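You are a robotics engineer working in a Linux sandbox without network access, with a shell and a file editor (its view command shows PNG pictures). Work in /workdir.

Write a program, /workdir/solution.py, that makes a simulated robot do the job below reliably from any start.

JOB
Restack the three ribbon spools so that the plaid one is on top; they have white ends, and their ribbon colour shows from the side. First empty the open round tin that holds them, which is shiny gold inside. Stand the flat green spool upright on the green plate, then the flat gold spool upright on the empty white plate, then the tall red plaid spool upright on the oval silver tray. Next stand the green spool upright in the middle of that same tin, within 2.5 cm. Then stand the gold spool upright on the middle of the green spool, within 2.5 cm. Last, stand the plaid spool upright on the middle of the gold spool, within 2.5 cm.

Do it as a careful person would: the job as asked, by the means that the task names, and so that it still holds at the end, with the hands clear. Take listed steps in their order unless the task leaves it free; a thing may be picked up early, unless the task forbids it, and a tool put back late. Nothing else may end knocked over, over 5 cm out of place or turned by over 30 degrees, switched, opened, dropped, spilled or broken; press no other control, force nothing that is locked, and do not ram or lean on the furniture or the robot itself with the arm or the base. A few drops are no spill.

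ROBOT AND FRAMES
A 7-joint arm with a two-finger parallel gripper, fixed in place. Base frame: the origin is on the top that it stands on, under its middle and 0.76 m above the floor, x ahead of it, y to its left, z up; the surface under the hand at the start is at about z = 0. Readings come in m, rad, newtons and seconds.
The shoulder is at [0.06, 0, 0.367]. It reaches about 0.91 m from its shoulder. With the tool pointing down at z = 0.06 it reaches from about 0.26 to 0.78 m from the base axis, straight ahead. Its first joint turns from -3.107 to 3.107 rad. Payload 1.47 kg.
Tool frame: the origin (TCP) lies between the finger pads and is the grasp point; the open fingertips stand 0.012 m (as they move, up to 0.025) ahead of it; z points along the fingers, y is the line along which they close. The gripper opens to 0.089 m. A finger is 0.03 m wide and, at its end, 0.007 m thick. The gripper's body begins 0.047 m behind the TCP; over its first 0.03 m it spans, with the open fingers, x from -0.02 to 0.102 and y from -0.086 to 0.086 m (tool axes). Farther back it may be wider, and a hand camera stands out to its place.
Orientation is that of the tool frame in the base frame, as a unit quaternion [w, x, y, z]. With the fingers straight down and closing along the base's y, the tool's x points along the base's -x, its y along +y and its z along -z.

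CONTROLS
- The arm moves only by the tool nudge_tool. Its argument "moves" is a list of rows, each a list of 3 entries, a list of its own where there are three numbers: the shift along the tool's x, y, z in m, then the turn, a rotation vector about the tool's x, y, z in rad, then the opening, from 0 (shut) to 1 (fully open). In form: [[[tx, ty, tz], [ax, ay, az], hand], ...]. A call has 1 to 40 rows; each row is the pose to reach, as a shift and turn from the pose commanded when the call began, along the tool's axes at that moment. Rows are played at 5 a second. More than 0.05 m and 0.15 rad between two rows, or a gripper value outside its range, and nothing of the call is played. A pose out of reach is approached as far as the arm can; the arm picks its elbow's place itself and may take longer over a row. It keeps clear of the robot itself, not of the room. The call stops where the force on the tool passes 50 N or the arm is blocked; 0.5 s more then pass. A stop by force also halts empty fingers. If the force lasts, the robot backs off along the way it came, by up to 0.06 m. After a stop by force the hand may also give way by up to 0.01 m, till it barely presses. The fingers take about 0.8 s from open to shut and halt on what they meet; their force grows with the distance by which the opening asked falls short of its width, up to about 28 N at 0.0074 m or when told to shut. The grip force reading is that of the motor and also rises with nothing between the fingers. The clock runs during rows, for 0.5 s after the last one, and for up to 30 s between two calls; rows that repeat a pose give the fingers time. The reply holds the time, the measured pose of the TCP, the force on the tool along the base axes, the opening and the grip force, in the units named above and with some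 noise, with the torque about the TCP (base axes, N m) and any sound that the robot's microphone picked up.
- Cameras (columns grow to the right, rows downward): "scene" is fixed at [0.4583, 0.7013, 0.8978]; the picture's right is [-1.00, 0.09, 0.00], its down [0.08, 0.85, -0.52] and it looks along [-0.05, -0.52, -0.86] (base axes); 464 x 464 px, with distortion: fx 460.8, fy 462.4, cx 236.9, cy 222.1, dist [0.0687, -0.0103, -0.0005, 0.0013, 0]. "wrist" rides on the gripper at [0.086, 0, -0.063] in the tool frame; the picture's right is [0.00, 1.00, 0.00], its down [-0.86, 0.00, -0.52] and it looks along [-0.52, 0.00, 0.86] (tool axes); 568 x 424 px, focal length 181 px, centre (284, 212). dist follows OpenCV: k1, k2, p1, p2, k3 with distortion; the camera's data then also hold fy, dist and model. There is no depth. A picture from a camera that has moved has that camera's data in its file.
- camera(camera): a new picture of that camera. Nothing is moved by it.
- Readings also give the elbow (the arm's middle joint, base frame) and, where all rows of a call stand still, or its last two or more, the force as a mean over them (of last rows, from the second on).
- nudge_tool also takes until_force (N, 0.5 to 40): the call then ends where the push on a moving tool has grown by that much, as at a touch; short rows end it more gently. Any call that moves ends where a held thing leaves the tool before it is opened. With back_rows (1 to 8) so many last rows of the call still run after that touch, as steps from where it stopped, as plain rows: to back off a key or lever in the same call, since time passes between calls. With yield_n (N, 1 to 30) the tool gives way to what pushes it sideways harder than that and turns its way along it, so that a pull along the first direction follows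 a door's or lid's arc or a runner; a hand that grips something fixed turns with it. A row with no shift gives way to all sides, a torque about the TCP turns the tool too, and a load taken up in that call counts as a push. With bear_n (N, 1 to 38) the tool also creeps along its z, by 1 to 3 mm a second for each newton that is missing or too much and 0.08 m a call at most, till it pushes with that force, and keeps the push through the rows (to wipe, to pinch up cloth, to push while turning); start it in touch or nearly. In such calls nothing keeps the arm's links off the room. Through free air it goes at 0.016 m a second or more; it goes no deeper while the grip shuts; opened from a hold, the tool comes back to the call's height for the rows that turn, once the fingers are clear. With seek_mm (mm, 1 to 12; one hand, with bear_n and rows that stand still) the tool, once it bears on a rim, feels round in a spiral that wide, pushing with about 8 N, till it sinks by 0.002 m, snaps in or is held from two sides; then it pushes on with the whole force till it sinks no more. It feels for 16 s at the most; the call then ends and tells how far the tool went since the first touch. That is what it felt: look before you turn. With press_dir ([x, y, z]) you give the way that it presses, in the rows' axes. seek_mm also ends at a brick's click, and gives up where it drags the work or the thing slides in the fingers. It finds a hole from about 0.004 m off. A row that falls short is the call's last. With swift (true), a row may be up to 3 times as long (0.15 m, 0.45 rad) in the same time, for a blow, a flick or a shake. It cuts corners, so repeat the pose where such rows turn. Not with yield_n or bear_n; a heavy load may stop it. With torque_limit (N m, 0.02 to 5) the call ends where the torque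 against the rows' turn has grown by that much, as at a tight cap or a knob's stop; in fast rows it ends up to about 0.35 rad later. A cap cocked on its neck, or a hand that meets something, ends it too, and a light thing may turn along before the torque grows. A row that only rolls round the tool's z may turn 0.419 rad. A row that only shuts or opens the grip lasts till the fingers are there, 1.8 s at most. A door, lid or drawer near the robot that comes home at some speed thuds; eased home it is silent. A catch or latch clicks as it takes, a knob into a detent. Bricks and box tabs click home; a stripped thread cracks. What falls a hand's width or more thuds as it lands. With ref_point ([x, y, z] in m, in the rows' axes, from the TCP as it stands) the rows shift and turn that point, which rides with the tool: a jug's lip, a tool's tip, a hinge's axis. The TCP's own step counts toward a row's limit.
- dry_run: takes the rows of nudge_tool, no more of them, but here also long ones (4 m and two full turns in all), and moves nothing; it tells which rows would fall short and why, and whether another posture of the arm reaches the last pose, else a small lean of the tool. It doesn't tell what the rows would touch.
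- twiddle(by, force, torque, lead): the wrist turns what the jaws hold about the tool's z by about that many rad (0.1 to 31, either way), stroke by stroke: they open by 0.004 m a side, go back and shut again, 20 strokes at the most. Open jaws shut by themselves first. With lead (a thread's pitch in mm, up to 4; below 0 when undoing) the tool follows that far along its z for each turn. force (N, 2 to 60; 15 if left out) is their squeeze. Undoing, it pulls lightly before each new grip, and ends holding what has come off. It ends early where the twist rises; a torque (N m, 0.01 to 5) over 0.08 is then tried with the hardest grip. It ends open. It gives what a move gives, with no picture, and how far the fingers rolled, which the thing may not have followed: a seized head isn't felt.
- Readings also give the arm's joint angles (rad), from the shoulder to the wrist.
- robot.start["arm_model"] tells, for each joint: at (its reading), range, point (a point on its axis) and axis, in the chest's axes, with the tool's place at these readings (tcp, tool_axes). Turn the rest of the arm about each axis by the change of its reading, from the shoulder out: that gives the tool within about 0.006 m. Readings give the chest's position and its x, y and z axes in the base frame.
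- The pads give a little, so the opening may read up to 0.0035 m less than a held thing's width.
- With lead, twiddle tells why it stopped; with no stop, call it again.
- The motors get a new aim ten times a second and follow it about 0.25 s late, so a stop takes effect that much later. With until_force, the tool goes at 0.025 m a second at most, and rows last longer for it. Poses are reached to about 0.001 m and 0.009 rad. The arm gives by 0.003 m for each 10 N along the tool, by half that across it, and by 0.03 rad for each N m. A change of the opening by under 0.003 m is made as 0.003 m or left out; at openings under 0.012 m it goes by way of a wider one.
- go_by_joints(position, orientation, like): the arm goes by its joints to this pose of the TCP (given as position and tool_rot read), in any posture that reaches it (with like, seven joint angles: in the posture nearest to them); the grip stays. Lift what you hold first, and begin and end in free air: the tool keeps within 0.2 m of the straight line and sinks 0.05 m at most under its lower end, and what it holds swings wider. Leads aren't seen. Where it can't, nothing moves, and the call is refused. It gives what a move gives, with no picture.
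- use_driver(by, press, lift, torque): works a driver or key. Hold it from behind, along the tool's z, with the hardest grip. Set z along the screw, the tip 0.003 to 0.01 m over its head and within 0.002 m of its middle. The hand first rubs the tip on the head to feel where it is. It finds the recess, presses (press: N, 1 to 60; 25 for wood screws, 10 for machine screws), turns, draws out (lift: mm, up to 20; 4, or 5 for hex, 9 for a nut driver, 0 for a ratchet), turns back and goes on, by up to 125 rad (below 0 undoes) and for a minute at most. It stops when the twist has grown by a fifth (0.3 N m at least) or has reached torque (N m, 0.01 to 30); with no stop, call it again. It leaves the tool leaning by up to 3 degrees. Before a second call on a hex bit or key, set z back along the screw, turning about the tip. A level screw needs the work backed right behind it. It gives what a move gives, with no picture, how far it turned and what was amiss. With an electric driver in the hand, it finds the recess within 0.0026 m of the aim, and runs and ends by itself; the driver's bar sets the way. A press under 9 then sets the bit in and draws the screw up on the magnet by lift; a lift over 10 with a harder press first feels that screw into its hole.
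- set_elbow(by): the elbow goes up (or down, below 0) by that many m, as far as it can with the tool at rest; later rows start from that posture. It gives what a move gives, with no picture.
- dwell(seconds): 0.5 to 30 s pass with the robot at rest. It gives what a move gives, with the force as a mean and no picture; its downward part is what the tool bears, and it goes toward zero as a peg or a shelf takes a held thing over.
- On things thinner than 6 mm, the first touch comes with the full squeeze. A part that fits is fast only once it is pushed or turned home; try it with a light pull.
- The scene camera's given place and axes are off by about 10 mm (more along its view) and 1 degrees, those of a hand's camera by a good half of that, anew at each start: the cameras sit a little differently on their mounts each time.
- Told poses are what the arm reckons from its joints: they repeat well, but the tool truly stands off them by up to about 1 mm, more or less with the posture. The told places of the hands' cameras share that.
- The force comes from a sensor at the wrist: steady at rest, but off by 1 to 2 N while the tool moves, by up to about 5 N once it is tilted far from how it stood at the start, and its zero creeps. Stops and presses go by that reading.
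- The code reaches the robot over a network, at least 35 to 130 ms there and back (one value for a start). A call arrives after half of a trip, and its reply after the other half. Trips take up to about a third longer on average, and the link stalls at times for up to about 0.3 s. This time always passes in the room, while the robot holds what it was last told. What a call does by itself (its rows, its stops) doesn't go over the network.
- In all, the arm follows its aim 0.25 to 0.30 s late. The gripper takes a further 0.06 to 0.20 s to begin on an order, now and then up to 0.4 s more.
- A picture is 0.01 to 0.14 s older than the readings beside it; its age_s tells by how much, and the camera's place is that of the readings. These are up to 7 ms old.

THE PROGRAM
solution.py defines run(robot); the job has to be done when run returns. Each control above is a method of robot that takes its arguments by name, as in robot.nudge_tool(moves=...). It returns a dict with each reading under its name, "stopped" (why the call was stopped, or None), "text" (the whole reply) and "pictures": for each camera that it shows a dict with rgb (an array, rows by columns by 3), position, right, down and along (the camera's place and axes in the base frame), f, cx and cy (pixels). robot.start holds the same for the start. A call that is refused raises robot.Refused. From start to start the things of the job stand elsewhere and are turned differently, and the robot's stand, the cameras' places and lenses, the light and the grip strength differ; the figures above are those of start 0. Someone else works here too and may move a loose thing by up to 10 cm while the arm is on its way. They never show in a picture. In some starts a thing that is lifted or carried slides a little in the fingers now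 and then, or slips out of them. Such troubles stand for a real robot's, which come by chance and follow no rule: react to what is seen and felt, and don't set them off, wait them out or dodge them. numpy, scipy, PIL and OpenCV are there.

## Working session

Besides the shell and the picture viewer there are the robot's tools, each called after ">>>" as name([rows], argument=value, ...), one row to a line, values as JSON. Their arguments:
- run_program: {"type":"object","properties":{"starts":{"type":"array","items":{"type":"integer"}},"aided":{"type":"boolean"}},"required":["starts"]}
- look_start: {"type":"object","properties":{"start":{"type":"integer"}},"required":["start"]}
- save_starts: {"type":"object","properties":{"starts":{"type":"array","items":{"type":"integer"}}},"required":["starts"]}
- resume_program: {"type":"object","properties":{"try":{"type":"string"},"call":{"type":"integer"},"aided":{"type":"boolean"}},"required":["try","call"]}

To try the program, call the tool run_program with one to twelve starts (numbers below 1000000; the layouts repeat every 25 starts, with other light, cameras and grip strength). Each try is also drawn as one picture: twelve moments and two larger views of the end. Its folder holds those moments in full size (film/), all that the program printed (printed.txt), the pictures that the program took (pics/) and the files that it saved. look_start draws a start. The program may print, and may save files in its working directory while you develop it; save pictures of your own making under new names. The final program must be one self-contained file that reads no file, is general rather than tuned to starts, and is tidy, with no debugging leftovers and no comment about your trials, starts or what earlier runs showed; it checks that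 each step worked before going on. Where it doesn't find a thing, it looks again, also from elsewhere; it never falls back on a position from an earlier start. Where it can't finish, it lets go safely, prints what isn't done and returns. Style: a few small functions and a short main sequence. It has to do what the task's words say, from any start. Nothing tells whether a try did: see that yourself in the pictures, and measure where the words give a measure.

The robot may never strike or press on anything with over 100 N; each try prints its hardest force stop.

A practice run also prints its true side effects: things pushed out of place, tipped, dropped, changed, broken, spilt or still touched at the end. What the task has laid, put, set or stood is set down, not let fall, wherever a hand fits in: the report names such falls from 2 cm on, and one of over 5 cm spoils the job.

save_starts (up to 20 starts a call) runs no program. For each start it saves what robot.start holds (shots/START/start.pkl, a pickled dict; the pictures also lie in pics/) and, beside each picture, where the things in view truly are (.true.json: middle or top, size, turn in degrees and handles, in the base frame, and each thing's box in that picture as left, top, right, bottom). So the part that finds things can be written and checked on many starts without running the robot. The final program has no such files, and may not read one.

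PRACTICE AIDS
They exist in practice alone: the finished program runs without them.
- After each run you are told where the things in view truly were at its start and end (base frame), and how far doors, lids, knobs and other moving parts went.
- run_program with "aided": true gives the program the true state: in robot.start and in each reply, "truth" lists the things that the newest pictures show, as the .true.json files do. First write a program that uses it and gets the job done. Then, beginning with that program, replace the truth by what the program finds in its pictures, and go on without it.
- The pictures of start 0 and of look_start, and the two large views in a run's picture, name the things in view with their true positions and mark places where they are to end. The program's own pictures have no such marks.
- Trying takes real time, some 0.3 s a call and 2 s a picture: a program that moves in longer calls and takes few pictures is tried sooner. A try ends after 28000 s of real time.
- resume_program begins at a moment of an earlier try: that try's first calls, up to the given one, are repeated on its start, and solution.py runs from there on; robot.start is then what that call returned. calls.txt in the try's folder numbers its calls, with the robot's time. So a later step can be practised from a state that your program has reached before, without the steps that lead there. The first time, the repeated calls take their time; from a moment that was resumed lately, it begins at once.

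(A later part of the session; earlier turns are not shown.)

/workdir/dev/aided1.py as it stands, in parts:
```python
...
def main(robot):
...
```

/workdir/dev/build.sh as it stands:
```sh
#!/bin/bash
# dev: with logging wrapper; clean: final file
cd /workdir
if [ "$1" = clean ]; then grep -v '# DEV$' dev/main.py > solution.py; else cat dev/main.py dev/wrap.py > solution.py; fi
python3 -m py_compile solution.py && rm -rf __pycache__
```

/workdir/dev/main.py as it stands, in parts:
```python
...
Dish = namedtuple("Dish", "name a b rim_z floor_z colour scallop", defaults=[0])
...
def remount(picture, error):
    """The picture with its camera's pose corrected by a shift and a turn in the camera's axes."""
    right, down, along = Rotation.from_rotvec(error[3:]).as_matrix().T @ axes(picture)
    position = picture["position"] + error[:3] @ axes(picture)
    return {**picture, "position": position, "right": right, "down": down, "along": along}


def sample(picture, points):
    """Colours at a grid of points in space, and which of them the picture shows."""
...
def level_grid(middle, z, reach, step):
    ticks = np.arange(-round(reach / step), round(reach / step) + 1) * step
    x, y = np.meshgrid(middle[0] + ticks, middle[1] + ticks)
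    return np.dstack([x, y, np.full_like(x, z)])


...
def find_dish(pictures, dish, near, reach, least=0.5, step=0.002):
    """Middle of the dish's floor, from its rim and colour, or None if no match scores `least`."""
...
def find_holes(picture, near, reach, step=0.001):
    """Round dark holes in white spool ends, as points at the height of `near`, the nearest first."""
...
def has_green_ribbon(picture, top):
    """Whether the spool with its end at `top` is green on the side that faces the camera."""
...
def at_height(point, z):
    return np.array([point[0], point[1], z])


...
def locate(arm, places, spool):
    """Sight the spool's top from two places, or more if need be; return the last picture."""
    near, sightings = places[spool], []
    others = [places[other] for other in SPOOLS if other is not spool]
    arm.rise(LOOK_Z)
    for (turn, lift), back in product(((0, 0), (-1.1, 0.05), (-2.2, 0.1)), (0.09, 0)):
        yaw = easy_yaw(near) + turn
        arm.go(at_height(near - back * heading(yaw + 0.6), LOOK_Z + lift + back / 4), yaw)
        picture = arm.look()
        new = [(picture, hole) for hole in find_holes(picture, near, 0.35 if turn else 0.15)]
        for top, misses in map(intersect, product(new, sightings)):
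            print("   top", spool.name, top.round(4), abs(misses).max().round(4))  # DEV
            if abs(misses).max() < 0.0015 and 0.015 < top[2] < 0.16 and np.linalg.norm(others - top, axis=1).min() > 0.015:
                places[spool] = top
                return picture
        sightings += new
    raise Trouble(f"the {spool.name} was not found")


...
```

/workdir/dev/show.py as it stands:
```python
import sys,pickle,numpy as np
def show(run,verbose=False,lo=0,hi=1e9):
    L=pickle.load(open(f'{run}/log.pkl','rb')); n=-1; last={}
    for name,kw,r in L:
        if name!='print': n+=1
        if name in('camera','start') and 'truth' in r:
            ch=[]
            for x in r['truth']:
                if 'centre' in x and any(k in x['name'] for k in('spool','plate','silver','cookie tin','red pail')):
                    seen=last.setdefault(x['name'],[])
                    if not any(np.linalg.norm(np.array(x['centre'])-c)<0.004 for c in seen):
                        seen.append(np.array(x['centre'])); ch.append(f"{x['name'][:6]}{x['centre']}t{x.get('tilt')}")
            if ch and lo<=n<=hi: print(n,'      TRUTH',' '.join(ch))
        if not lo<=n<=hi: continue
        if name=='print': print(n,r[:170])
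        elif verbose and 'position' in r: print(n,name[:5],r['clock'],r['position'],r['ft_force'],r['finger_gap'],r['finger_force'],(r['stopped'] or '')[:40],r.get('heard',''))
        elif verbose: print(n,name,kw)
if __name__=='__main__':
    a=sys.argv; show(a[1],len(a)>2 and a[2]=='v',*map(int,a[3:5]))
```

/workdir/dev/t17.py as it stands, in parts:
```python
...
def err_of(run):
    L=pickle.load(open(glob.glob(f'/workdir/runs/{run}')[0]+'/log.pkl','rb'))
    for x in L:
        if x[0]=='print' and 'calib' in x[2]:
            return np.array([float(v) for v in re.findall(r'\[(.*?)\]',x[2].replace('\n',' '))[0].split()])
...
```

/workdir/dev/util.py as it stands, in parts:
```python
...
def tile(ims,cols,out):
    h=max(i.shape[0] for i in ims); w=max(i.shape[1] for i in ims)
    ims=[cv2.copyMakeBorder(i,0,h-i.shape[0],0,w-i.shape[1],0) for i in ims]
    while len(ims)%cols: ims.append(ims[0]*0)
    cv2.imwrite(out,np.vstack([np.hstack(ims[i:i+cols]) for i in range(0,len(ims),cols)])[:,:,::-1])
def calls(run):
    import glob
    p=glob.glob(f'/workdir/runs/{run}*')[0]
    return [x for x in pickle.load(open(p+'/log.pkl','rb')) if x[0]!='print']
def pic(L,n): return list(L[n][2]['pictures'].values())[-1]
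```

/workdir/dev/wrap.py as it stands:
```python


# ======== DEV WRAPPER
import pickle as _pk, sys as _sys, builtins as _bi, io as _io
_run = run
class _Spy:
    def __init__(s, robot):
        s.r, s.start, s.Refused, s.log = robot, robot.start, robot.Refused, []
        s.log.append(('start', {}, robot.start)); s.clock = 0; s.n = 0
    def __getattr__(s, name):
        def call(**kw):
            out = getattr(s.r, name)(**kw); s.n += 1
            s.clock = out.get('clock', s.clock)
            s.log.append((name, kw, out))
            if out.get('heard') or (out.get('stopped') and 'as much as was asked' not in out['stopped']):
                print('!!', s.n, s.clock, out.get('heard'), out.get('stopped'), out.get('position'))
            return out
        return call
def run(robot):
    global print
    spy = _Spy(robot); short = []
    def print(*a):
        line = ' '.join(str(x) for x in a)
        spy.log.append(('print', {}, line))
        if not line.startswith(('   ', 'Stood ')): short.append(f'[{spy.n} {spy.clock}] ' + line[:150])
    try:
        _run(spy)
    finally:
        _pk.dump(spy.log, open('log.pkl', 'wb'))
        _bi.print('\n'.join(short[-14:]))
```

```bash
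cd /workdir/dev && cat main.py inject.py wrap.py > ../solution.py; cat > t24.py <<'E'
from util import *
import main as m, glob
from t17 import err_of
from multiprocessing import Pool
out=[]
m.print=lambda *a: out.append(a)
def work(a):
    run,gain=a
    L=calls(run); e=err_of(run)
    cams=[n for n,x in enumerate(L) if x[0]=='camera']
    first=[n for n in cams if n>20][:3]
    n0=[n for n,x in enumerate(L) if x[0]=='nudge_tool' and x[1].get('until_force')][0]
    sw=[n for n in cams if n<n0][:-2][-3:]
    sc=L[0][2]['pictures']['scene']; mid=sc['position']-sc['along']*sc['position'][2]/sc['along'][2]
    G=lambda p:{**p,'rgb':np.clip(p['rgb']*np.array(gain),0,255).astype(np.uint8),'free_to':0.75}
    P=[G(m.remount(pic(L,n),e)) for n in sw]; t=[]
    for d in (m.GREEN_PLATE,m.WHITE_PLATE,m.TRAY,m.PAIL):
        m.find_dish(P,d,mid,0.55); t.append(out[-1][3])
    p=G(pic(L,cams[0])); q=G(pic(L,cams[1]))
    t.append(any(m.has_green_ribbon(x,h) for x in (p,q) for h in m.find_holes(x,m.at_height(mid,0.123),0.55,0.0015)))
    n=[n for n,x in enumerate(L) if x[1].get('until_force')==3][3]-1
    pos=np.array(L[n-1][2]['position']); p=G(m.remount(pic(L,n),e)); p['free_to']=-0.03
    m.find_dish([p],m.TIN,pos,0.13); t.append(out[-1][3])
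    return t
if __name__=='__main__':
    runs=[d.split('/')[-1] for d in sorted(glob.glob('/workdir/runs/01[02]*'))][::2]
    print('green white tray pail ribbon tin (min over runs)')
    for gain in ((1,1,1),(.7,.7,.7),(1.3,1.3,1.3),(1.08,1,.88),(.92,1,1.12)):
        with Pool(2) as P: R=np.array(P.map(work,[(r,gain) for r in runs]),float)
        print(gain,R.min(0))
E
python3 t24.py
```

```text
green white tray pail ribbon tin (min over runs)
(1, 1, 1) [0.89 0.87 0.82 0.68 1.   0.63]
(0.7, 0.7, 0.7) [0.87 0.87 0.8  0.65 1.   0.62]
(1.3, 1.3, 1.3) [0.9  0.86 0.84 0.68 1.   0.62]
(1.08, 1, 0.88) [0.89 0.87 0.82 0.68 1.   0.64]
(0.92, 1, 1.12) [0.89 0.87 0.83 0.68 1.   0.63]
```

>>> run_program(starts=[1,2], aided=true)

```text
start 1: the program ran to its end; ended at 471 s after 253 calls; force stops 0; side effects: none; picture: runs/015_start1/film.png
truly, at the start (base frame, m): satin ribbon spool middle [0.466, 0.484, 0.11], turned -45.0 degrees; side plate middle [0.509, 0.255, 0.01], turned -45.0 degrees; satin ribbon spool middle [0.466, 0.484, 0.084], turned -45.0 degrees; side plate middle [0.325, 0.142, 0.01], turned -45.0 degrees; plaid ribbon spool middle [0.466, 0.484, 0.037], turned -45.0 degrees; silver tray middle [0.587, -0.021, 0.018], turned -45.0 degrees; open tin top [0.473, 0.482, 0.004], turned -5.0 degrees; pail handle middle [0.613, 0.335, 0.078], turned to -0.0 degrees (shut 0.0, open 160.0); Merry Christmas treat bag pack middle [0.302, 0.355, 0.045], its own corners [[0.198, 0.375, 0.07], [0.321, 0.256, 0.001], [0.401, 0.338, 0.001], [0.278, 0.458, 0.067]], 92% lying open; cookie cup middle [0.317, -0.06, 0.028], turned 107.0 degrees; cookie cup middle [0.36, -0.085, 0.028], turned 167.0 degrees; cookie cup middle [0.395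, -0.123, 0.031], turned -36.0 degrees; cookie cup middle [0.287, -0.099, 0.026], turned -107.0 degrees; HO HO Joy treat bag pack middle [0.191, 0.337, 0.056], its own corners [[0.119, 0.42, 0.062], [0.172, 0.24, 0.017], [0.263, 0.258, 0.038], [0.21, 0.444, 0.061]], 100% lying open; cookie cup middle [0.326, -0.128, 0.029], turned -86.0 degrees; cookie cup middle [0.433, -0.161, 0.03], turned -163.0 degrees
truly, at the end (base frame, m): satin ribbon spool middle [0.473, 0.481, 0.015], turned -35.0 degrees; side plate middle [0.509, 0.255, 0.01], turned -45.0 degrees; satin ribbon spool middle [0.472, 0.481, 0.041], turned -13.0 degrees; side plate middle [0.325, 0.142, 0.01], turned -45.0 degrees; plaid ribbon spool middle [0.471, 0.48, 0.089], turned -41.0 degrees; silver tray middle [0.587, -0.021, 0.018], turned -45.0 degrees; tin lid middle [0.364, 0.595, 0.067], turned -35.0 degrees; tin lid middle [0.632, 0.437, 0.065], turned -46.0 degrees; cookie tin middle [0.475, 0.48, 0.033], turned -5.0 degrees; pail handle middle [0.614, 0.337, 0.078], turned to -0.0 degrees (shut 0.0, open 160.0); red pail middle [0.632, 0.437, 0.064], turned -10.0 degrees; green-ribboned little pail middle [0.783, 0.393, 0.2], turned -22.0 degrees; large cookie tin middle [0.364, 0.595, 0.036], turned -35.0 degrees; small plain treat bag pack middle [0.363, 0.427, 0.001], its own corners [[0.291, 0.445, 0.001], [0.386, 0.357, 0.001], [0.434, 0.408, 0.001], [0.339, 0.496, 0.001]], 100% lying open; Merry Christmas treat bag pack middle [0.302, 0.355, 0.045], its own corners [[0.198, 0.375, 0.07], [0.321, 0.256, 0.001], [0.401, 0.338, 0.001], [0.278, 0.458, 0.067]], 92% lying open; green-ribboned little pail middle [0.781, 0.396, 0.165], turned -22.0 degrees
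truly, parts that move: pail handle turns from 0 (shut) to 160 (open) degrees: -0 at the start, -0 to -0 on the way, -0 at the end; pail handle turns from 0 (shut) to 160 (open) degrees: -0 at the start, -0 to -0 on the way, -0 at the end; pail handle turns from 0 (shut) to 160 (open) degrees: -0 at the start, -0 to -0 on the way, -0 at the end; pail handle turns from 0 (shut) to 160 (open) degrees: -0 at the start, -0 to -0 on the way, -0 at the end; pail handle turns from 0 (shut) to 160 (open) degrees: -0 at the start, -0 to -0 on the way, -0 at the end
[25 38.7] layout 0
[144 261.9] shifted green to [0.4962 0.4915 0.0295]
[162 302.2] Trouble: the green spool has shifted.
[175 336.4] Trouble: the green spool is not where it was seen.

start 2: the program ran to its end; ended at 466 s after 239 calls; force stops 0; side effects: none; picture: runs/015_start2/film.png
truly, at the start (base frame, m): satin ribbon spool middle [0.501, 0.449, 0.11], turned -45.0 degrees; side plate middle [0.544, 0.219, 0.01], turned -45.0 degrees; satin ribbon spool middle [0.501, 0.449, 0.084], turned -45.0 degrees; side plate middle [0.361, 0.106, 0.01], turned -45.0 degrees; plaid ribbon spool middle [0.501, 0.449, 0.037], turned -45.0 degrees; silver tray middle [0.622, -0.056, 0.018], turned -45.0 degrees; Merry Christmas treat bag pack middle [0.338, 0.319, 0.045], its own corners [[0.234, 0.34, 0.07], [0.356, 0.221, 0.001], [0.437, 0.303, 0.001], [0.313, 0.423, 0.067]], 92% lying open; pail handle middle [0.648, 0.3, 0.078], turned to -0.0 degrees (shut 0.0, open 160.0); HO HO Joy treat bag pack middle [0.226, 0.302, 0.056], its own corners [[0.154, 0.384, 0.062], [0.208, 0.205, 0.017], [0.299, 0.223, 0.038], [0.246, 0.409, 0.061]], 100% lying open; large plain treat bag pack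 middle [0.206, 0.362, 0.06], its own corners [[0.123, 0.291, 0.041], [0.313, 0.326, 0.063], [0.293, 0.434, 0.062], [0.104, 0.399, 0.038]], 100% lying open; small plain treat bag pack middle [0.398, 0.391, 0.001], its own corners [[0.327, 0.41, 0.001], [0.422, 0.321, 0.001], [0.469, 0.372, 0.001], [0.374, 0.461, 0.001]], 100% lying open; patchwork treat bag pack middle [0.212, 0.389, 0.062], its own corners [[0.112, 0.302, 0.047], [0.339, 0.344, 0.06], [0.315, 0.476, 0.061], [0.088, 0.435, 0.043]], 100% lying open; cookie tin middle [0.508, 0.446, 0.033], turned -5.0 degrees; lidless cookie tin middle [0.24, 0.354, 0.031], turned 155.0 degrees; tin lid middle [0.664, 0.4, 0.065], turned -45.0 degrees; red pail middle [0.664, 0.4, 0.064], turned -9.0 degrees
truly, at the end (base frame, m): satin ribbon spool middle [0.506, 0.443, 0.015], turned -31.0 degrees; side plate middle [0.544, 0.219, 0.01], turned -45.0 degrees; satin ribbon spool middle [0.505, 0.441, 0.041], turned -10.0 degrees; side plate middle [0.361, 0.106, 0.01], turned -45.0 degrees; plaid ribbon spool middle [0.505, 0.44, 0.089], turned -55.0 degrees; silver tray middle [0.622, -0.056, 0.018], turned -45.0 degrees; tin lid middle [0.397, 0.562, 0.067], turned -35.0 degrees; tin lid middle [0.664, 0.4, 0.065], turned -45.0 degrees; cookie tin middle [0.508, 0.445, 0.033], turned -5.0 degrees; pail handle middle [0.68, 0.5, 0.078], turned to -0.0 degrees (shut 0.0, open 160.0); pail handle middle [0.648, 0.3, 0.078], turned to -0.0 degrees (shut 0.0, open 160.0); red pail middle [0.664, 0.4, 0.064], turned -9.0 degrees; green-ribboned little pail middle [0.819, 0.358, 0.2], turned -22.0 degrees; small cookie tin middle [0.664, 0.4, 0.037], turned -45.0 degrees; large cookie tin middle [0.397, 0.562, 0.036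], turned -35.0 degrees; small plain treat bag pack middle [0.398, 0.391, 0.001], its own corners [[0.327, 0.41, 0.001], [0.422, 0.321, 0.001], [0.469, 0.372, 0.001], [0.374, 0.461, 0.001]], 100% lying open
truly, parts that move: pail handle turns from 0 (shut) to 160 (open) degrees: -0 at the start, -0 to -0 on the way, -0 at the end; pail handle turns from 0 (shut) to 160 (open) degrees: -0 at the start, -0 to -0 on the way, -0 at the end; pail handle turns from 0 (shut) to 160 (open) degrees: -0 at the start, -0 to -0 on the way, -0 at the end
[26 44.2] layout 1
[143 276.2] shifted green to [0.4895 0.437  0.0307]
[161 315.2] Trouble: the green spool has shifted.
```

```bash
cd /workdir && python3 dev/show.py runs/015_start1 v 168 188 | cut -c1-120 | grep -v "camera {"; cd dev; cat > t25.py <<'E'
from util import *
import main as m
from t17 import err_of
L=calls('015_start1'); e=err_of('015_start1'); p={**m.remount(pic(L,175),e),'free_to':0.75}
top=np.array([x['centre'] for x in L[175][2]['truth'] if 'spool' in x['name']][0])+[0,0,0.013]
print(top,m.find_holes(p,top,0.02))
im,seen=m.sample(p,m.level_grid(top,top[2],0.05,0.00025))
tile([pic(L,175)['rgb'],im.astype(np.uint8)],2,'/workdir/v.png')
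E
python3 t25.py
```

```text
168 nudge 325.8 [0.4435, 0.4178, 0.2316] [0.2, 0.0, 0.9] 0.0792 0.1  
170 nudge 327.5 [0.4962, 0.4914, 0.2107] [0.2, -0.2, 0.7] 0.0788 0.0  
171    top green spool [0.497  0.4908 0.0284] 0.0002
172 nudge 329.0 [0.4963, 0.4912, 0.2107] [0.3, -0.2, 0.9] 0.0888 0.0  
173 nudge 330.0 [0.4971, 0.4907, 0.2106] [0.1, -0.1, 0.9] 0.0888 0.1  
174 nudge 336.4 [0.4967, 0.4902, 0.0679] [0.2, 0.1, 0.9] 0.0888 0.2  
175       TRUTH satin [0.474, 0.473, 0.015]t0
175 Trouble: the green spool is not where it was seen.
176 nudge 337.5 [0.4967, 0.4902, 0.0681] [0.2, 0.2, 0.8] 0.0888 0.0  
177 nudge 339.5 [0.4963, 0.4908, 0.0977] [0.1, 0.2, 0.8] 0.0888 0.1  
178 nudge 341.9 [0.4961, 0.4908, 0.2102] [0.2, -0.1, 0.7] 0.0888 0.0  
179 nudge 343.4 [0.4444, 0.4176, 0.2324] [0.1, 0.3, 0.8] 0.0888 0.0  
181 nudge 345.1 [0.4967, 0.4913, 0.2099] [0.2, 0.1, 0.8] 0.0888 0.0  
183 nudge 348.4 [0.4083, 0.5039, 0.2829] [0.2, 0.0, 0.8] 0.0888 0.1  
184    top green spool [0.4736 0.4725 0.0276] 0.0
185 nudge 349.6 [0.4083, 0.504, 0.2829] [0.3, -0.1, 0.7] 0.0888 0.1  
186 nudge 353.2 [0.4741, 0.4722, 0.2107] [0.1, -0.1, 0.8] 0.0888 0.0  
187 nudge 359.6 [0.4723, 0.474, 0.0671] [0.3, 0.0, 0.8] 0.0888 0.0  
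[0.474 0.473 0.028] [array([0.4736, 0.4725, 0.028 ])]
```

View /workdir/v.png

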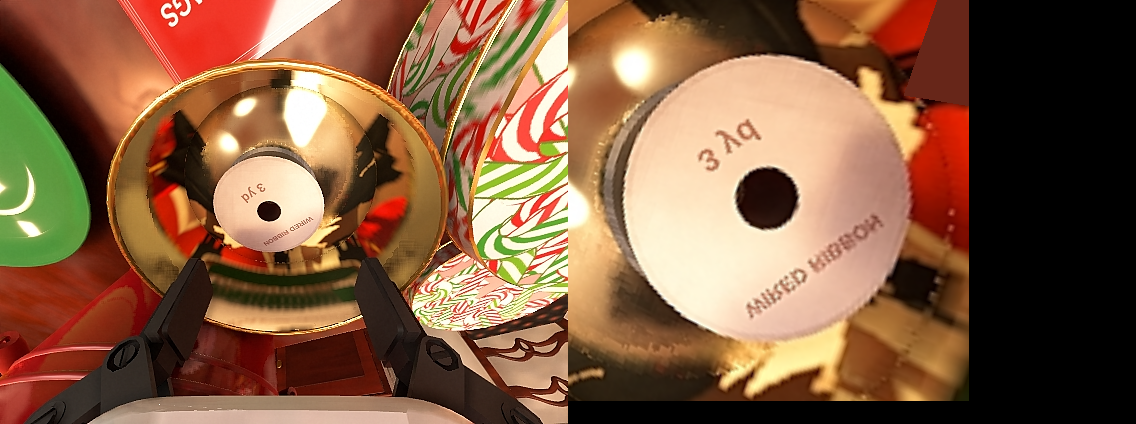

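```bash
cd /workdir && dev/build.sh clean && wc -l solution.py && awk 'length>120{print FILENAME": "FNR": "length}' solution.py; grep -n -i -E "dev|start [0-9]|trial|truth|open\(" solution.py; python3 -m pyflakes solution.py 2>&1 | head; sed -n 1,60p solution.py
```

```text
517 solution.py
solution.py: 29: 125
solution.py: 371: 123
python3.13: No module named pyflakes
"""Restack three ribbon spools in their tin so that the plaid one ends on top."""
from collections import namedtuple
from contextlib import suppress
from itertools import product

import cv2
import numpy as np
from scipy.optimize import least_squares
from scipy.spatial.transform import Rotation

FULL_OPENING = 0.089
SQUEEZE = 0.005  # how far under a spool's width the jaws are sent: a light grip, for the ends are brittle
SWEEP_Z = 0.34   # tool height for looking over the whole table
LOOK_Z = 0.21    # tool height for looking at one thing: the fingers clear the stack and the pail
CARRY_Z = 0.15   # height of a carried spool's foot
UP = np.array([0.0, 0.0, 1.0])

# hang: how far the foot of a gripped spool is under the TCP
Spool = namedtuple("Spool", "name radius height hang")
GREEN = Spool("green spool", 0.036, 0.026, 0.026)
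GOLD = Spool("gold spool", 0.036, 0.026, 0.023)
PLAID = Spool("plaid spool", 0.038, 0.069, 0.054)
SPOOLS = GREEN, GOLD, PLAID

# a, b: half axes of the rim; colour: a test on the red, green and blue channels; scallop: depth of 12 lobes
Dish = namedtuple("Dish", "name a b rim_z floor_z colour scallop", defaults=[0])
GREEN_PLATE = Dish("green plate", 0.1, 0.1, 0.02, 0.006, lambda r, g, b: (g > 1.15 * r) & (g > 1.15 * b))
WHITE_PLATE = Dish("white plate", 0.1, 0.1, 0.02, 0.006, lambda r, g, b: (b > 130) & (b > 0.62 * r) & (r > 0.8 * g))
TRAY = Dish("silver tray", 0.162, 0.1055, 0.034, 0.02, lambda r, g, b: (g > 0.5 * r) & (g < 1.1 * r) & (b > 0.55 * g), 0.016)
TIN = Dish("tin", 0.072, 0.072, 0.066, 0.002, lambda r, g, b: (g > 0.5 * r) & (g < 1.02 * r) & (b < 0.8 * g))
PAIL = Dish("red pail", 0.095, 0.095, 0.127, 0.0, lambda r, g, b: (g < 0.35 * r) & (r > 70))

STEPS = [(GREEN, GREEN_PLATE), (GOLD, WHITE_PLATE), (PLAID, TRAY), (GREEN, TIN), (GOLD, GREEN), (PLAID, GOLD)]
FINAL_BASE = dict(STEPS[3:])

# The hand as discs: x and y in the tool frame, radius, and height of the underside over the TCP.
HAND = np.array([[0.086, 0, 0.022, 0.04], [-0.045, 0, 0.028, 0.07], [0, 0.07, 0.018, 0.035],
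                 [0, -0.07, 0.018, 0.035], [0, 0.045, 0.015, -0.018], [0, -0.045, 0.015, -0.018]])

# Turn and lean of the hand, and where the spool's hole then lies in the tool frame.
CALIBRATION_VIEWS = [(0, (0, 0), (0, 0, 0.15)), (0, (0, -0.35), (0.03, 0, 0.11)), (-1.1, (0, 0.3), (0, 0, 0.1)),
                     (-2.2, (0, 0), (0, 0, 0.08)), (-1.1, (0, -0.3), (0.04, 0, 0.11)),
                     (-0.5, (-0.3, 0), (0.03, 0.03, 0.11)), (0, (0, 0), (0, 0, 0.08))]


class Trouble(Exception):
    """A step did not work."""


class Slip(Trouble):
    """The held spool has left the fingers."""


# ---------------------------------------------------------------- pictures

def axes(picture):
    return np.array([picture["right"], picture["down"], picture["along"]])


def remount(picture, error):
```

```bash
cd /workdir && python3 - <<'E'
s=open('dev/main.py').read()
s=s.replace('''TRAY = Dish("silver tray", 0.162, 0.1055, 0.034, 0.02, lambda r, g, b: (g > 0.5 * r) & (g < 1.1 * r) & (b > 0.55 * g), 0.016)''',
'''TRAY = Dish("silver tray", 0.162, 0.1055, 0.034, 0.02, lambda r, g, b: (g > 0.5 * r) & (g < 1.1 * r) & (b > 0.55 * g),
            scallop=0.016)''')
s=s.replace('''            if abs(misses).max() < 0.0015 and 0.015 < top[2] < 0.16 and np.linalg.norm(others - top, axis=1).min() > 0.015:
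''','''            is_another = np.linalg.norm(others - top, axis=1).min() < 0.015
            if abs(misses).max() < 0.0015 and 0.015 < top[2] < 0.16 and not is_another:
''')
open('dev/main.py','w').write(s)
E
dev/build.sh clean; sed -n '190,235p;318,402p' solution.py
```

```text
    return error, point, abs(misses).max()


# ---------------------------------------------------------------- the arm

def pointing_down(yaw, lean=(0, 0)):
    """Fingers down with the hand camera facing along `yaw`, then leant about the tool's x and y."""
    return Rotation.from_euler("z", yaw) * Rotation.from_euler("y", np.pi) * Rotation.from_rotvec([*lean, 0])


def heading(yaw):
    return np.array([np.cos(yaw), np.sin(yaw), 0.0])


def at_height(point, z):
    return np.array([point[0], point[1], z])


def easy_yaw(point):
    """Camera nearly on the robot's side of the hand, with the wrist clear of its limit."""
    return np.arctan2(point[1], point[0]) - np.radians(25)


def free_yaw(point, pail, turn=0):
    """The yaw nearest to the easy one plus `turn` at which the hand, with its TCP here, clears the pail."""
    def worth(yaw):
        parts = point + pointing_down(yaw).apply(HAND[:, :3] * [1, 1, 0])
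        gaps = np.linalg.norm((parts - pail)[:, :2], axis=1) - HAND[:, 2] - PAIL.a
        low = point[2] + HAND[:, 3] < PAIL.rim_z + 0.02
        return gaps[low].min(initial=0.02) - 0.01 * abs(yaw - easy_yaw(point) - turn)
    return max(easy_yaw(point) + np.radians(np.arange(-130, 11, 5)), key=worth)


class Arm:
    """The robot's controls in base coordinates, with a watch on the held spool."""

    def __init__(self, robot):
        self.robot, self.state = robot, robot.start
        self.opening, self.yaw, self.held = FULL_OPENING, 0.0, None
        self.mount_error = np.zeros(6)

    @property
    def position(self):
        return np.array(self.state["position"])

    @property
    for turn, lean, offset in CALIBRATION_VIEWS:
        yaw = easy_yaw(top) + turn
        arm.go(top - pointing_down(yaw, lean).apply(offset), yaw, lean)
        picture = arm.look()
        sightings += [(picture, hole) for hole in find_holes(picture, top, 0.13)[:1]]
    arm.rise(SWEEP_Z)
    return sightings


def find_stack(arm, middle):
    """The top of the stack. Sighting it also tells how the hand camera sits on its mount."""
    height = TIN.floor_z + sum(spool.height for spool in SPOOLS)
    for picture in sweep(arm, middle):
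        for hole in find_holes(picture, at_height(middle, height), 0.55, 0.0015):
            if has_green_ribbon(picture, hole) and len(sightings := sight_all_round(arm, hole)) >= 6:
                error, top, miss = fit_mount(sightings)
                if miss < 0.002 and abs(top[2] - height) < 0.012:
                    arm.mount_error = error
                    return top
    raise Trouble("the stack of spools was not found")


def survey(arm):
    """Find everything in the area that the scene camera watches."""
    scene = arm.robot.start["pictures"]["scene"]
    middle = scene["position"] - scene["along"] * scene["position"][2] / scene["along"][2]
    arm.unfold(at_height(0.53 * heading(np.arctan2(middle[1], middle[0])), SWEEP_Z))
    top = find_stack(arm, middle)
    places = {GREEN: top, GOLD: top - GREEN.height * UP, PLAID: top - (GREEN.height + GOLD.height) * UP,
              TIN: at_height(top, TIN.floor_z)}
    pictures = []
    for picture in sweep(arm, middle):
        pictures.append(picture)
        if len(pictures) >= 3:
            least = 0.79 - 0.03 * len(pictures)  # the more has been seen, the more the best match is trusted
            found = {dish: find_dish(pictures, dish, middle, 0.55, least)
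                     for dish in (GREEN_PLATE, WHITE_PLATE, TRAY, PAIL)}
            missing = [dish.name for dish, place in found.items() if place is None]
            if not missing:
                return places | found
    raise Trouble(f"the {' and the '.join(missing)} could not be found")


def locate(arm, places, spool):
    """Sight the spool's top from two places, or more if need be; return the last picture."""
    near, sightings = places[spool], []
    others = [places[other] for other in SPOOLS if other is not spool]
    arm.rise(LOOK_Z)
    for (turn, lift), back in product(((0, 0), (-1.1, 0.05), (-2.2, 0.1)), (0.09, 0)):
        yaw = easy_yaw(near) + turn
        arm.go(at_height(near - back * heading(yaw + 0.6), LOOK_Z + lift + back / 4), yaw)
        picture = arm.look()
        new = [(picture, hole) for hole in find_holes(picture, near, 0.35 if turn else 0.15)]
        for top, misses in map(intersect, product(new, sightings)):
            is_another = np.linalg.norm(others - top, axis=1).min() < 0.015
            if abs(misses).max() < 0.0015 and 0.015 < top[2] < 0.16 and not is_another:
                places[spool] = top
                return picture
        sightings += new
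    raise Trouble(f"the {spool.name} was not found")


def dish_of(base):
    return TIN if base in SPOOLS else base


def sight_base(picture, places, base):
    """Note where the picture shows a dish, or a spool and the tin that it is in; False if it does not."""
    dish = dish_of(base)
    found = {dish: find_dish([picture], dish, places[dish], 0.13)}
    if base is not dish:
        found[base] = next(iter(find_holes(picture, places[base], 0.13)), None)
    if any(place is None for place in found.values()):
        return False
    places.update(found)
    return True


def aim(arm, places, base):
    """Look for the base past the held spool, from one side after another, till it is seen where it was last."""
    for turn, lift in ((0, 0.02), (-2.2, 0.07), (-1.1, 0.12), (0, 0.04)):
        last = places[base]
        yaw = easy_yaw(last) + turn
        arm.go(at_height(last + 0.03 * heading(yaw), CARRY_Z + arm.held.hang + lift), yaw, speed=0.15)
        if sight_base(arm.look(), places, base) and np.linalg.norm(places[base] - last) < 0.02:
```

>>> run_program(starts=[101,102,103,104,105,106,107,108,109,110,111,112], aided=false)

```text
start 101: the program ran to its end; ended at 281 s after 169 calls; force stops 0; side effects: none; picture: runs/016_start101/film.png
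truly, at the start (base frame, m): satin ribbon spool middle [0.466, 0.484, 0.11], turned -45.0 degrees; side plate middle [0.509, 0.255, 0.01], turned -45.0 degrees; satin ribbon spool middle [0.466, 0.484, 0.084], turned -45.0 degrees; side plate middle [0.325, 0.141, 0.01], turned -45.0 degrees; plaid ribbon spool middle [0.466, 0.484, 0.037], turned -45.0 degrees; silver tray middle [0.587, -0.021, 0.018], turned -45.0 degrees; Merry Christmas treat bag pack middle [0.302, 0.354, 0.045], its own corners [[0.198, 0.375, 0.07], [0.321, 0.256, 0.001], [0.401, 0.338, 0.001], [0.278, 0.458, 0.067]], 92% lying open; pail handle middle [0.613, 0.335, 0.078], turned to -0.0 degrees (shut 0.0, open 160.0); HO HO Joy treat bag pack middle [0.191, 0.337, 0.056], its own corners [[0.119, 0.42, 0.062], [0.172, 0.24, 0.017], [0.263, 0.258, 0.038], [0.211, 0.444, 0.061]], 100% lying open; small plain treat bag pack middle [0.363, 0.426, 0.001], its own corners [[0.291, 0.445, 0.001], [0.386, 0.356, 0.001], [0.434, 0.408, 0.001], [0.339, 0.496, 0.001]], 100% lying open; tin lid middle [0.629, 0.435, 0.065], turned -45.0 degrees; large plain treat bag pack middle [0.17, 0.398, 0.06], its own corners [[0.088, 0.326, 0.041], [0.278, 0.361, 0.063], [0.258, 0.47, 0.062], [0.068, 0.434, 0.038]], 100% lying open; patchwork treat bag pack middle [0.177, 0.424, 0.062], its own corners [[0.077, 0.337, 0.047], [0.304, 0.379, 0.06], [0.28, 0.512, 0.061], [0.053, 0.47, 0.043]], 100% lying open; cookie tin middle [0.473, 0.482, 0.033], turned -5.0 degrees; lidless cookie tin middle [0.205, 0.389, 0.031], turned 155.0 degrees; green-ribboned little pail middle [0.784, 0.393, 0.2], turned -22.0 degrees
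truly, at the end (base frame, m): satin ribbon spool middle [0.471, 0.48, 0.015], turned -36.0 degrees; side plate middle [0.509, 0.255, 0.01], turned -45.0 degrees; satin ribbon spool middle [0.47, 0.48, 0.041], turned -36.0 degrees; side plate middle [0.325, 0.141, 0.01], turned -45.0 degrees; plaid ribbon spool middle [0.469, 0.48, 0.089], turned -50.0 degrees; silver tray middle [0.587, -0.021, 0.018], turned -45.0 degrees; open tin top [0.473, 0.482, 0.004], turned -5.0 degrees; tin lid middle [0.364, 0.595, 0.067], turned -35.0 degrees; tin lid middle [0.629, 0.435, 0.065], turned -45.0 degrees; cookie tin middle [0.473, 0.482, 0.033], turned -5.0 degrees; pail handle middle [0.644, 0.535, 0.078], turned to -0.0 degrees (shut 0.0, open 160.0); pail handle middle [0.613, 0.335, 0.078], turned to -0.0 degrees (shut 0.0, open 160.0); red pail middle [0.629, 0.435, 0.064], turned -9.0 degrees; large cookie tin middle [0.364, 0.595, 0.036], turned -35.0 degrees; green-ribboned little pail middle [0.784, 0.393, 0.2], turned -22.0 degrees; small plain treat bag pack middle [0.363, 0.426, 0.001], its own corners [[0.291, 0.445, 0.001], [0.386, 0.356, 0.001], [0.434, 0.408, 0.001], [0.339, 0.496, 0.001]], 100% lying open
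truly, parts that move: pail handle turns from 0 (shut) to 160 (open) degrees: -0 at the start, -0 to -0 on the way, -0 at the end; pail handle turns from 0 (shut) to 160 (open) degrees: -0 at the start, -0 to -0 on the way, -0 at the end; pail handle turns from 0 (shut) to 160 (open) degrees: -0 at the start, -0 to -0 on the way, -0 at the end
Stood the green spool on the green plate.
Stood the gold spool on the white plate.
Stood the plaid spool on the silver tray.
Stood the green spool in the tin.
Stood the gold spool on the green spool.
Stood the plaid spool on the gold spool.

start 102: the program ran to its end; ended at 295 s after 170 calls; force stops 0; side effects: none; picture: runs/016_start102/film.png
truly, at the start (base frame, m): satin ribbon spool middle [0.501, 0.449, 0.11], turned -45.0 degrees; side plate middle [0.544, 0.219, 0.01], turned -45.0 degrees; satin ribbon spool middle [0.501, 0.449, 0.084], turned -45.0 degrees; side plate middle [0.361, 0.106, 0.01], turned -45.0 degrees; plaid ribbon spool middle [0.501, 0.449, 0.037], turned -45.0 degrees; silver tray middle [0.622, -0.056, 0.018], turned -45.0 degrees; open tin top [0.508, 0.446, 0.004], turned -5.0 degrees; cookie cup middle [0.352, -0.095, 0.028], turned 107.0 degrees; cookie cup middle [0.396, -0.12, 0.028], turned 167.0 degrees; cookie cup middle [0.43, -0.158, 0.031], turned -36.0 degrees; cookie cup middle [0.322, -0.134, 0.026], turned -107.0 degrees; cookie cup middle [0.361, -0.163, 0.029], turned -86.0 degrees; cookie cup middle [0.468, -0.197, 0.03], turned -163.0 degrees; cookie cup middle [0.398, -0.195, 0.031], turned -167.0 degrees; cookie cup middle [0.288, -0.169, 0.029], turned 31.0 degrees; Merry Christmas treat bag pack middle [0.338, 0.319, 0.045], its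 own corners [[0.234, 0.34, 0.07], [0.356, 0.221, 0.001], [0.437, 0.303, 0.001], [0.313, 0.423, 0.067]], 92% lying open
truly, at the end (base frame, m): satin ribbon spool middle [0.507, 0.447, 0.015], turned -35.0 degrees; side plate middle [0.544, 0.219, 0.01], turned -45.0 degrees; satin ribbon spool middle [0.508, 0.447, 0.041], turned -35.0 degrees; side plate middle [0.361, 0.106, 0.01], turned -45.0 degrees; plaid ribbon spool middle [0.506, 0.446, 0.089], turned -55.0 degrees; silver tray middle [0.622, -0.056, 0.018], turned -45.0 degrees; tin lid middle [0.399, 0.56, 0.067], turned -35.0 degrees; tin lid middle [0.664, 0.4, 0.065], turned -45.0 degrees; cookie tin middle [0.508, 0.446, 0.033], turned -5.0 degrees; pail handle middle [0.648, 0.3, 0.078], turned to -0.0 degrees (shut 0.0, open 160.0); red pail middle [0.664, 0.4, 0.064], turned -9.0 degrees; green-ribboned little pail middle [0.819, 0.358, 0.2], turned -22.0 degrees; large cookie tin middle [0.399, 0.56, 0.036], turned -35.0 degrees; small plain treat bag pack middle [0.398, 0.391, 0.001], its own corners [[0.327, 0.41, 0.001], [0.422, 0.321, 0.001], [0.469, 0.372, 0.001], [0.374, 0.461, 0.001]], 100% lying open; Merry Christmas treat bag pack middle [0.338, 0.319, 0.045], its own corners [[0.234, 0.34, 0.07], [0.356, 0.221, 0.001], [0.437, 0.303, 0.001], [0.313, 0.423, 0.067]], 92% lying open; green-ribboned little pail middle [0.816, 0.361, 0.165], turned -22.0 degrees
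truly, parts that move: pail handle turns from 0 (shut) to 160 (open) degrees: -0 at the start, -0 to -0 on the way, -0 at the end; pail handle turns from 0 (shut) to 160 (open) degrees: -0 at the start, -0 to -0 on the way, -0 at the end; pail handle turns from 0 (shut) to 160 (open) degrees: -0 at the start, -0 to -0 on the way, -0 at the end
Stood the green spool on the green plate.
Stood the gold spool on the white plate.
Stood the plaid spool on the silver tray.
Stood the green spool in the tin.
Stood the gold spool on the green spool.
Stood the plaid spool on the gold spool.

start 103: the program ran to its end; ended at 287 s after 170 calls; force stops 0; side effects: none; picture: runs/016_start103/film.png
truly, at the start (base frame, m): satin ribbon spool middle [0.537, 0.414, 0.11], turned -45.0 degrees; side plate middle [0.58, 0.184, 0.01], turned -45.0 degrees; satin ribbon spool middle [0.537, 0.414, 0.084], turned -45.0 degrees; side plate middle [0.396, 0.071, 0.01], turned -45.0 degrees; plaid ribbon spool middle [0.537, 0.414, 0.037], turned -45.0 degrees; silver tray middle [0.658, -0.092, 0.018], turned -45.0 degrees; open tin top [0.544, 0.411, 0.004], turned -5.0 degrees; Merry Christmas treat bag pack middle [0.373, 0.284, 0.045], its own corners [[0.269, 0.305, 0.07], [0.391, 0.185, 0.001], [0.472, 0.267, 0.001], [0.349, 0.387, 0.067]], 92% lying open; HO HO Joy treat bag pack middle [0.262, 0.267, 0.056], its own corners [[0.189, 0.349, 0.062], [0.243, 0.17, 0.017], [0.334, 0.187, 0.038], [0.281, 0.374, 0.061]], 100% lying open; cookie cup middle [0.388, -0.131, 0.028], turned 107.0 degrees; pail handle middle [0.683, 0.264, 0.078], turned to -0.0 degrees (shut 0.0, open 160.0); cookie cup middle [0.431, -0.155, 0.028], turned 167.0 degrees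; small plain treat bag pack middle [0.433, 0.356, 0.001], its own corners [[0.362, 0.375, 0.001], [0.457, 0.286, 0.001], [0.505, 0.337, 0.001], [0.41, 0.426, 0.001]], 100% lying open; cookie cup middle [0.357, -0.169, 0.026], turned -107.0 degrees; large plain treat bag pack middle [0.241, 0.327, 0.06], its own corners [[0.158, 0.255, 0.041], [0.349, 0.291, 0.063], [0.329, 0.399, 0.062], [0.139, 0.364, 0.038]], 100% lying open; lidless cookie tin middle [0.276, 0.318, 0.031], turned 155.0 degrees
truly, at the end (base frame, m): satin ribbon spool middle [0.543, 0.413, 0.015], turned -37.0 degrees; side plate middle [0.58, 0.184, 0.01], turned -45.0 degrees; satin ribbon spool middle [0.542, 0.412, 0.041], turned -36.0 degrees; side plate middle [0.396, 0.071, 0.01], turned -45.0 degrees; plaid ribbon spool middle [0.541, 0.411, 0.089], turned -47.0 degrees; silver tray middle [0.658, -0.092, 0.018], turned -45.0 degrees; tin lid middle [0.435, 0.524, 0.067], turned -35.0 degrees; tin lid middle [0.699, 0.364, 0.065], turned -45.0 degrees; cookie tin middle [0.544, 0.411, 0.033], turned -5.0 degrees; pail handle middle [0.715, 0.465, 0.078], turned to -0.0 degrees (shut 0.0, open 160.0); pail handle middle [0.683, 0.264, 0.078], turned to -0.0 degrees (shut 0.0, open 160.0); red pail middle [0.699, 0.364, 0.064], turned -9.0 degrees; green-ribboned little pail middle [0.854, 0.322, 0.2], turned -22.0 degrees; large cookie tin middle [0.435, 0.524, 0.036], turned -35.0 degrees; small cookie tin middle [0.699, 0.364, 0.037], turned -45.0 degrees; small plain treat bag pack middle [0.433, 0.356, 0.001], its own corners [[0.362, 0.375, 0.001], [0.457, 0.286, 0.001], [0.505, 0.337, 0.001], [0.41, 0.426, 0.001]], 100% lying open
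truly, parts that move: pail handle turns from 0 (shut) to 160 (open) degrees: -0 at the start, -0 to -0 on the way, -0 at the end; pail handle turns from 0 (shut) to 160 (open) degrees: -0 at the start, -0 to -0 on the way, -0 at the end; pail handle turns from 0 (shut) to 160 (open) degrees: -0 at the start, -0 to -0 on the way, -0 at the end
Stood the green spool on the green plate.
Stood the gold spool on the white plate.
Stood the plaid spool on the silver tray.
Stood the green spool in the tin.
Stood the gold spool on the green spool.
Stood the plaid spool on the gold spool.

start 104: the program ran to its end; ended at 299 s after 174 calls; force stops 0; side effects: none; picture: runs/016_start104/film.png
truly, at the start (base frame, m): satin ribbon spool middle [0.466, 0.484, 0.11], turned -45.0 degrees; side plate middle [0.509, 0.255, 0.01], turned -45.0 degrees; satin ribbon spool middle [0.466, 0.484, 0.084], turned -45.0 degrees; side plate middle [0.325, 0.142, 0.01], turned -45.0 degrees; plaid ribbon spool middle [0.466, 0.484, 0.037], turned -45.0 degrees; silver tray middle [0.587, -0.021, 0.018], turned -45.0 degrees; patchwork treat bag pack middle [0.177, 0.425, 0.062], its own corners [[0.077, 0.337, 0.047], [0.304, 0.379, 0.06], [0.28, 0.512, 0.061], [0.053, 0.47, 0.043]], 100% lying open; large plain treat bag pack middle [0.17, 0.398, 0.06], its own corners [[0.088, 0.326, 0.041], [0.278, 0.361, 0.063], [0.258, 0.47, 0.062], [0.068, 0.434, 0.038]], 100% lying open; HO HO Joy treat bag pack middle [0.191, 0.337, 0.056], its own corners [[0.119, 0.42, 0.062], [0.172, 0.24, 0.017], [0.263, 0.258, 0.038], [0.21, 0.444, 0.061]], 100% lying open; holly-print treat bag pack middle [0.022, 0.353, 0.004], its own corners [[-0.033, 0.305, 0.017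], [0.092, 0.327, 0.002], [0.079, 0.401, 0.002], [-0.046, 0.378, 0.017]], 100% lying open; lidless cookie tin middle [0.205, 0.389, 0.031], turned 155.0 degrees; Merry Christmas treat bag pack middle [0.302, 0.355, 0.045], its own corners [[0.198, 0.375, 0.07], [0.321, 0.256, 0.001], [0.401, 0.338, 0.001], [0.278, 0.458, 0.067]], 92% lying open; tin lid middle [0.364, 0.595, 0.067], turned -35.0 degrees; small plain treat bag pack middle [0.363, 0.427, 0.001], its own corners [[0.291, 0.445, 0.001], [0.386, 0.357, 0.001], [0.434, 0.408, 0.001], [0.339, 0.496, 0.001]], 100% lying open; large cookie tin middle [0.364, 0.595, 0.036], turned -35.0 degrees
truly, at the end (base frame, m): side plate middle [0.509, 0.255, 0.01], turned -45.0 degrees; satin ribbon spool middle [0.471, 0.481, 0.041], turned -38.0 degrees; side plate middle [0.325, 0.142, 0.01], turned -45.0 degrees; plaid ribbon spool middle [0.47, 0.48, 0.089], turned -50.0 degrees; silver tray middle [0.587, -0.021, 0.018], turned -45.0 degrees; tin lid middle [0.364, 0.595, 0.067], turned -35.0 degrees; tin lid middle [0.628, 0.435, 0.065], turned -45.0 degrees; cookie tin middle [0.473, 0.482, 0.033], turned -5.0 degrees; pail handle middle [0.613, 0.335, 0.078], turned to -0.0 degrees (shut 0.0, open 160.0); red pail middle [0.628, 0.435, 0.064], turned -9.0 degrees; green-ribboned little pail middle [0.783, 0.393, 0.2], turned -22.0 degrees; large cookie tin middle [0.364, 0.595, 0.036], turned -35.0 degrees; small plain treat bag pack middle [0.363, 0.427, 0.001], its own corners [[0.291, 0.445, 0.001], [0.386, 0.357, 0.001], [0.434, 0.408, 0.001], [0.339, 0.496, 0.001]], 100% lying open; Merry Christmas treat bag pack middle [0.302, 0.355, 0.045], its own corners [[0.198, 0.375, 0.07], [0.321, 0.256, 0.001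], [0.401, 0.338, 0.001], [0.278, 0.458, 0.067]], 92% lying open; green-ribboned little pail middle [0.781, 0.396, 0.165], turned -22.0 degrees; brown-ribboned little pail middle [0.785, 0.394, 0.135], turned -22.0 degrees
truly, parts that move: pail handle turns from 0 (shut) to 160 (open) degrees: -0 at the start, -0 to -0 on the way, -0 at the end; pail handle turns from 0 (shut) to 160 (open) degrees: -0 at the start, -0 to -0 on the way, -0 at the end; pail handle turns from 0 (shut) to 160 (open) degrees: -0 at the start, -0 to -0 on the way, -0 at the end
Stood the green spool on the green plate.
Stood the gold spool on the white plate.
Stood the plaid spool on the silver tray.
Stood the green spool in the tin.
Stood the gold spool on the green spool.
Stood the plaid spool on the gold spool.

start 105: the program ran to its end; ended at 281 s after 169 calls; force stops 0; side effects: none; picture: runs/016_start105/film.png
truly, at the start (base frame, m): satin ribbon spool middle [0.501, 0.449, 0.11], turned -45.0 degrees; side plate middle [0.544, 0.219, 0.01], turned -45.0 degrees; satin ribbon spool middle [0.501, 0.449, 0.084], turned -45.0 degrees; side plate middle [0.361, 0.106, 0.01], turned -45.0 degrees; plaid ribbon spool middle [0.501, 0.449, 0.037], turned -45.0 degrees; silver tray middle [0.622, -0.056, 0.018], turned -45.0 degrees; open tin top [0.508, 0.446, 0.004], turned -5.0 degrees; cookie cup middle [0.352, -0.095, 0.028], turned 107.0 degrees; cookie cup middle [0.396, -0.12, 0.028], turned 167.0 degrees; cookie cup middle [0.43, -0.158, 0.031], turned -36.0 degrees; cookie cup middle [0.322, -0.134, 0.026], turned -107.0 degrees; cookie cup middle [0.361, -0.163, 0.029], turned -86.0 degrees; cookie cup middle [0.398, -0.195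, 0.031], turned -167.0 degrees; cookie cup middle [0.468, -0.197, 0.03], turned -163.0 degrees; cookie cup middle [0.288, -0.169, 0.029], turned 31.0 degrees; cookie cup middle [0.327, -0.198, 0.03], turned -106.0 degrees
truly, at the end (base frame, m): satin ribbon spool middle [0.506, 0.446, 0.015], turned -36.0 degrees; side plate middle [0.544, 0.219, 0.01], turned -45.0 degrees; satin ribbon spool middle [0.507, 0.446, 0.041], turned -35.0 degrees; side plate middle [0.361, 0.106, 0.01], turned -45.0 degrees; plaid ribbon spool middle [0.506, 0.445, 0.089], turned -55.0 degrees; silver tray middle [0.622, -0.056, 0.018], turned -45.0 degrees; tin lid middle [0.399, 0.56, 0.067], turned -35.0 degrees; tin lid middle [0.664, 0.4, 0.065], turned -45.0 degrees; cookie tin middle [0.508, 0.446, 0.033], turned -5.0 degrees; pail handle middle [0.648, 0.3, 0.078], turned to -0.0 degrees (shut 0.0, open 160.0); red pail middle [0.664, 0.4, 0.064], turned -9.0 degrees; green-ribboned little pail middle [0.819, 0.358, 0.2], turned -22.0 degrees; large cookie tin middle [0.399, 0.56, 0.036], turned -35.0 degrees; small plain treat bag pack middle [0.398, 0.391, 0.001], its own corners [[0.327, 0.41, 0.001], [0.422, 0.321, 0.001], [0.469, 0.372, 0.001], [0.374, 0.461, 0.001]], 100% lying open; Merry Christmas treat bag pack middle [0.338, 0.319, 0.045], its own corners [[0.234, 0.34, 0.07], [0.356, 0.221, 0.001], [0.437, 0.303, 0.001], [0.313, 0.423, 0.067]], 92% lying open; green-ribboned little pail middle [0.816, 0.361, 0.165], turned -22.0 degrees
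truly, parts that move: pail handle turns from 0 (shut) to 160 (open) degrees: -0 at the start, -0 to -0 on the way, -0 at the end; pail handle turns from 0 (shut) to 160 (open) degrees: -0 at the start, -0 to -0 on the way, -0 at the end; pail handle turns from 0 (shut) to 160 (open) degrees: -0 at the start, -0 to -0 on the way, -0 at the end
Stood the green spool on the green plate.
Stood the gold spool on the white plate.
Stood the plaid spool on the silver tray.
Stood the green spool in the tin.
Stood the gold spool on the green spool.
Stood the plaid spool on the gold spool.

start 106: the program ran to its end; ended at 305 s after 174 calls; force stops 0; side effects: none; picture: runs/016_start106/film.png
truly, at the start (base frame, m): satin ribbon spool middle [0.537, 0.414, 0.11], turned -45.0 degrees; side plate middle [0.58, 0.184, 0.01], turned -45.0 degrees; satin ribbon spool middle [0.537, 0.414, 0.084], turned -45.0 degrees; side plate middle [0.396, 0.071, 0.01], turned -45.0 degrees; plaid ribbon spool middle [0.537, 0.414, 0.037], turned -45.0 degrees; silver tray middle [0.658, -0.092, 0.018], turned -45.0 degrees; open tin top [0.544, 0.411, 0.004], turned -5.0 degrees; Merry Christmas treat bag pack middle [0.373, 0.284, 0.045], its own corners [[0.269, 0.305, 0.07], [0.391, 0.185, 0.001], [0.472, 0.267, 0.001], [0.349, 0.387, 0.067]], 92% lying open; HO HO Joy treat bag pack middle [0.262, 0.267, 0.056], its own corners [[0.189, 0.349, 0.062], [0.243, 0.17, 0.017], [0.334, 0.187, 0.038], [0.281, 0.374, 0.061]], 100% lying open; pail handle middle [0.683, 0.264, 0.078], turned to -0.0 degrees (shut 0.0, open 160.0); cookie cup middle [0.388, -0.131, 0.028], turned 107.0 degrees; cookie cup middle [0.431, -0.155, 0.028], turned 167.0 degrees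; small plain treat bag pack middle [0.433, 0.356, 0.001], its own corners [[0.362, 0.375, 0.001], [0.457, 0.286, 0.001], [0.505, 0.337, 0.001], [0.41, 0.426, 0.001]], 100% lying open; large plain treat bag pack middle [0.241, 0.327, 0.06], its own corners [[0.158, 0.255, 0.041], [0.349, 0.291, 0.063], [0.329, 0.399, 0.062], [0.139, 0.364, 0.038]], 100% lying open; lidless cookie tin middle [0.276, 0.318, 0.031], turned 155.0 degrees; cookie cup middle [0.357, -0.169, 0.026], turned -107.0 degrees
truly, at the end (base frame, m): satin ribbon spool middle [0.544, 0.412, 0.015], turned -36.0 degrees; side plate middle [0.58, 0.184, 0.01], turned -45.0 degrees; satin ribbon spool middle [0.543, 0.41, 0.041], turned -37.0 degrees; side plate middle [0.396, 0.071, 0.01], turned -45.0 degrees; plaid ribbon spool middle [0.543, 0.41, 0.089], turned -55.0 degrees; silver tray middle [0.658, -0.092, 0.018], turned -45.0 degrees; tin lid middle [0.435, 0.524, 0.067], turned -35.0 degrees; tin lid middle [0.699, 0.364, 0.065], turned -45.0 degrees; cookie tin middle [0.544, 0.411, 0.033], turned -5.0 degrees; pail handle middle [0.683, 0.264, 0.078], turned to -0.0 degrees (shut 0.0, open 160.0); red pail middle [0.699, 0.364, 0.064], turned -9.0 degrees; green-ribboned little pail middle [0.854, 0.322, 0.2], turned -22.0 degrees; large cookie tin middle [0.435, 0.524, 0.036], turned -35.0 degrees; small plain treat bag pack middle [0.433, 0.356, 0.001], its own corners [[0.362, 0.375, 0.001], [0.457, 0.286, 0.001], [0.505, 0.337, 0.001], [0.41, 0.426, 0.001]], 100% lying open; Merry Christmas treat bag pack middle [0.373, 0.284, 0.045], its own corners [[0.269, 0.305, 0.07], [0.391, 0.185, 0.001], [0.472, 0.267, 0.001], [0.349, 0.387, 0.067]], 92% lying open; green-ribboned little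 pail middle [0.852, 0.325, 0.165], turned -22.0 degrees
truly, parts that move: pail handle turns from 0 (shut) to 160 (open) degrees: -0 at the start, -0 to -0 on the way, -0 at the end; pail handle turns from 0 (shut) to 160 (open) degrees: -0 at the start, -0 to -0 on the way, -0 at the end; pail handle turns from 0 (shut) to 160 (open) degrees: -0 at the start, -0 to -0 on the way, -0 at the end
Stood the green spool on the green plate.
Stood the gold spool on the white plate.
Stood the plaid spool on the silver tray.
Stood the green spool in the tin.
Stood the gold spool on the green spool.
Stood the plaid spool on the gold spool.

start 107: the program ran to its end; ended at 286 s after 172 calls; force stops 0; side effects: none; picture: runs/016_start107/film.png
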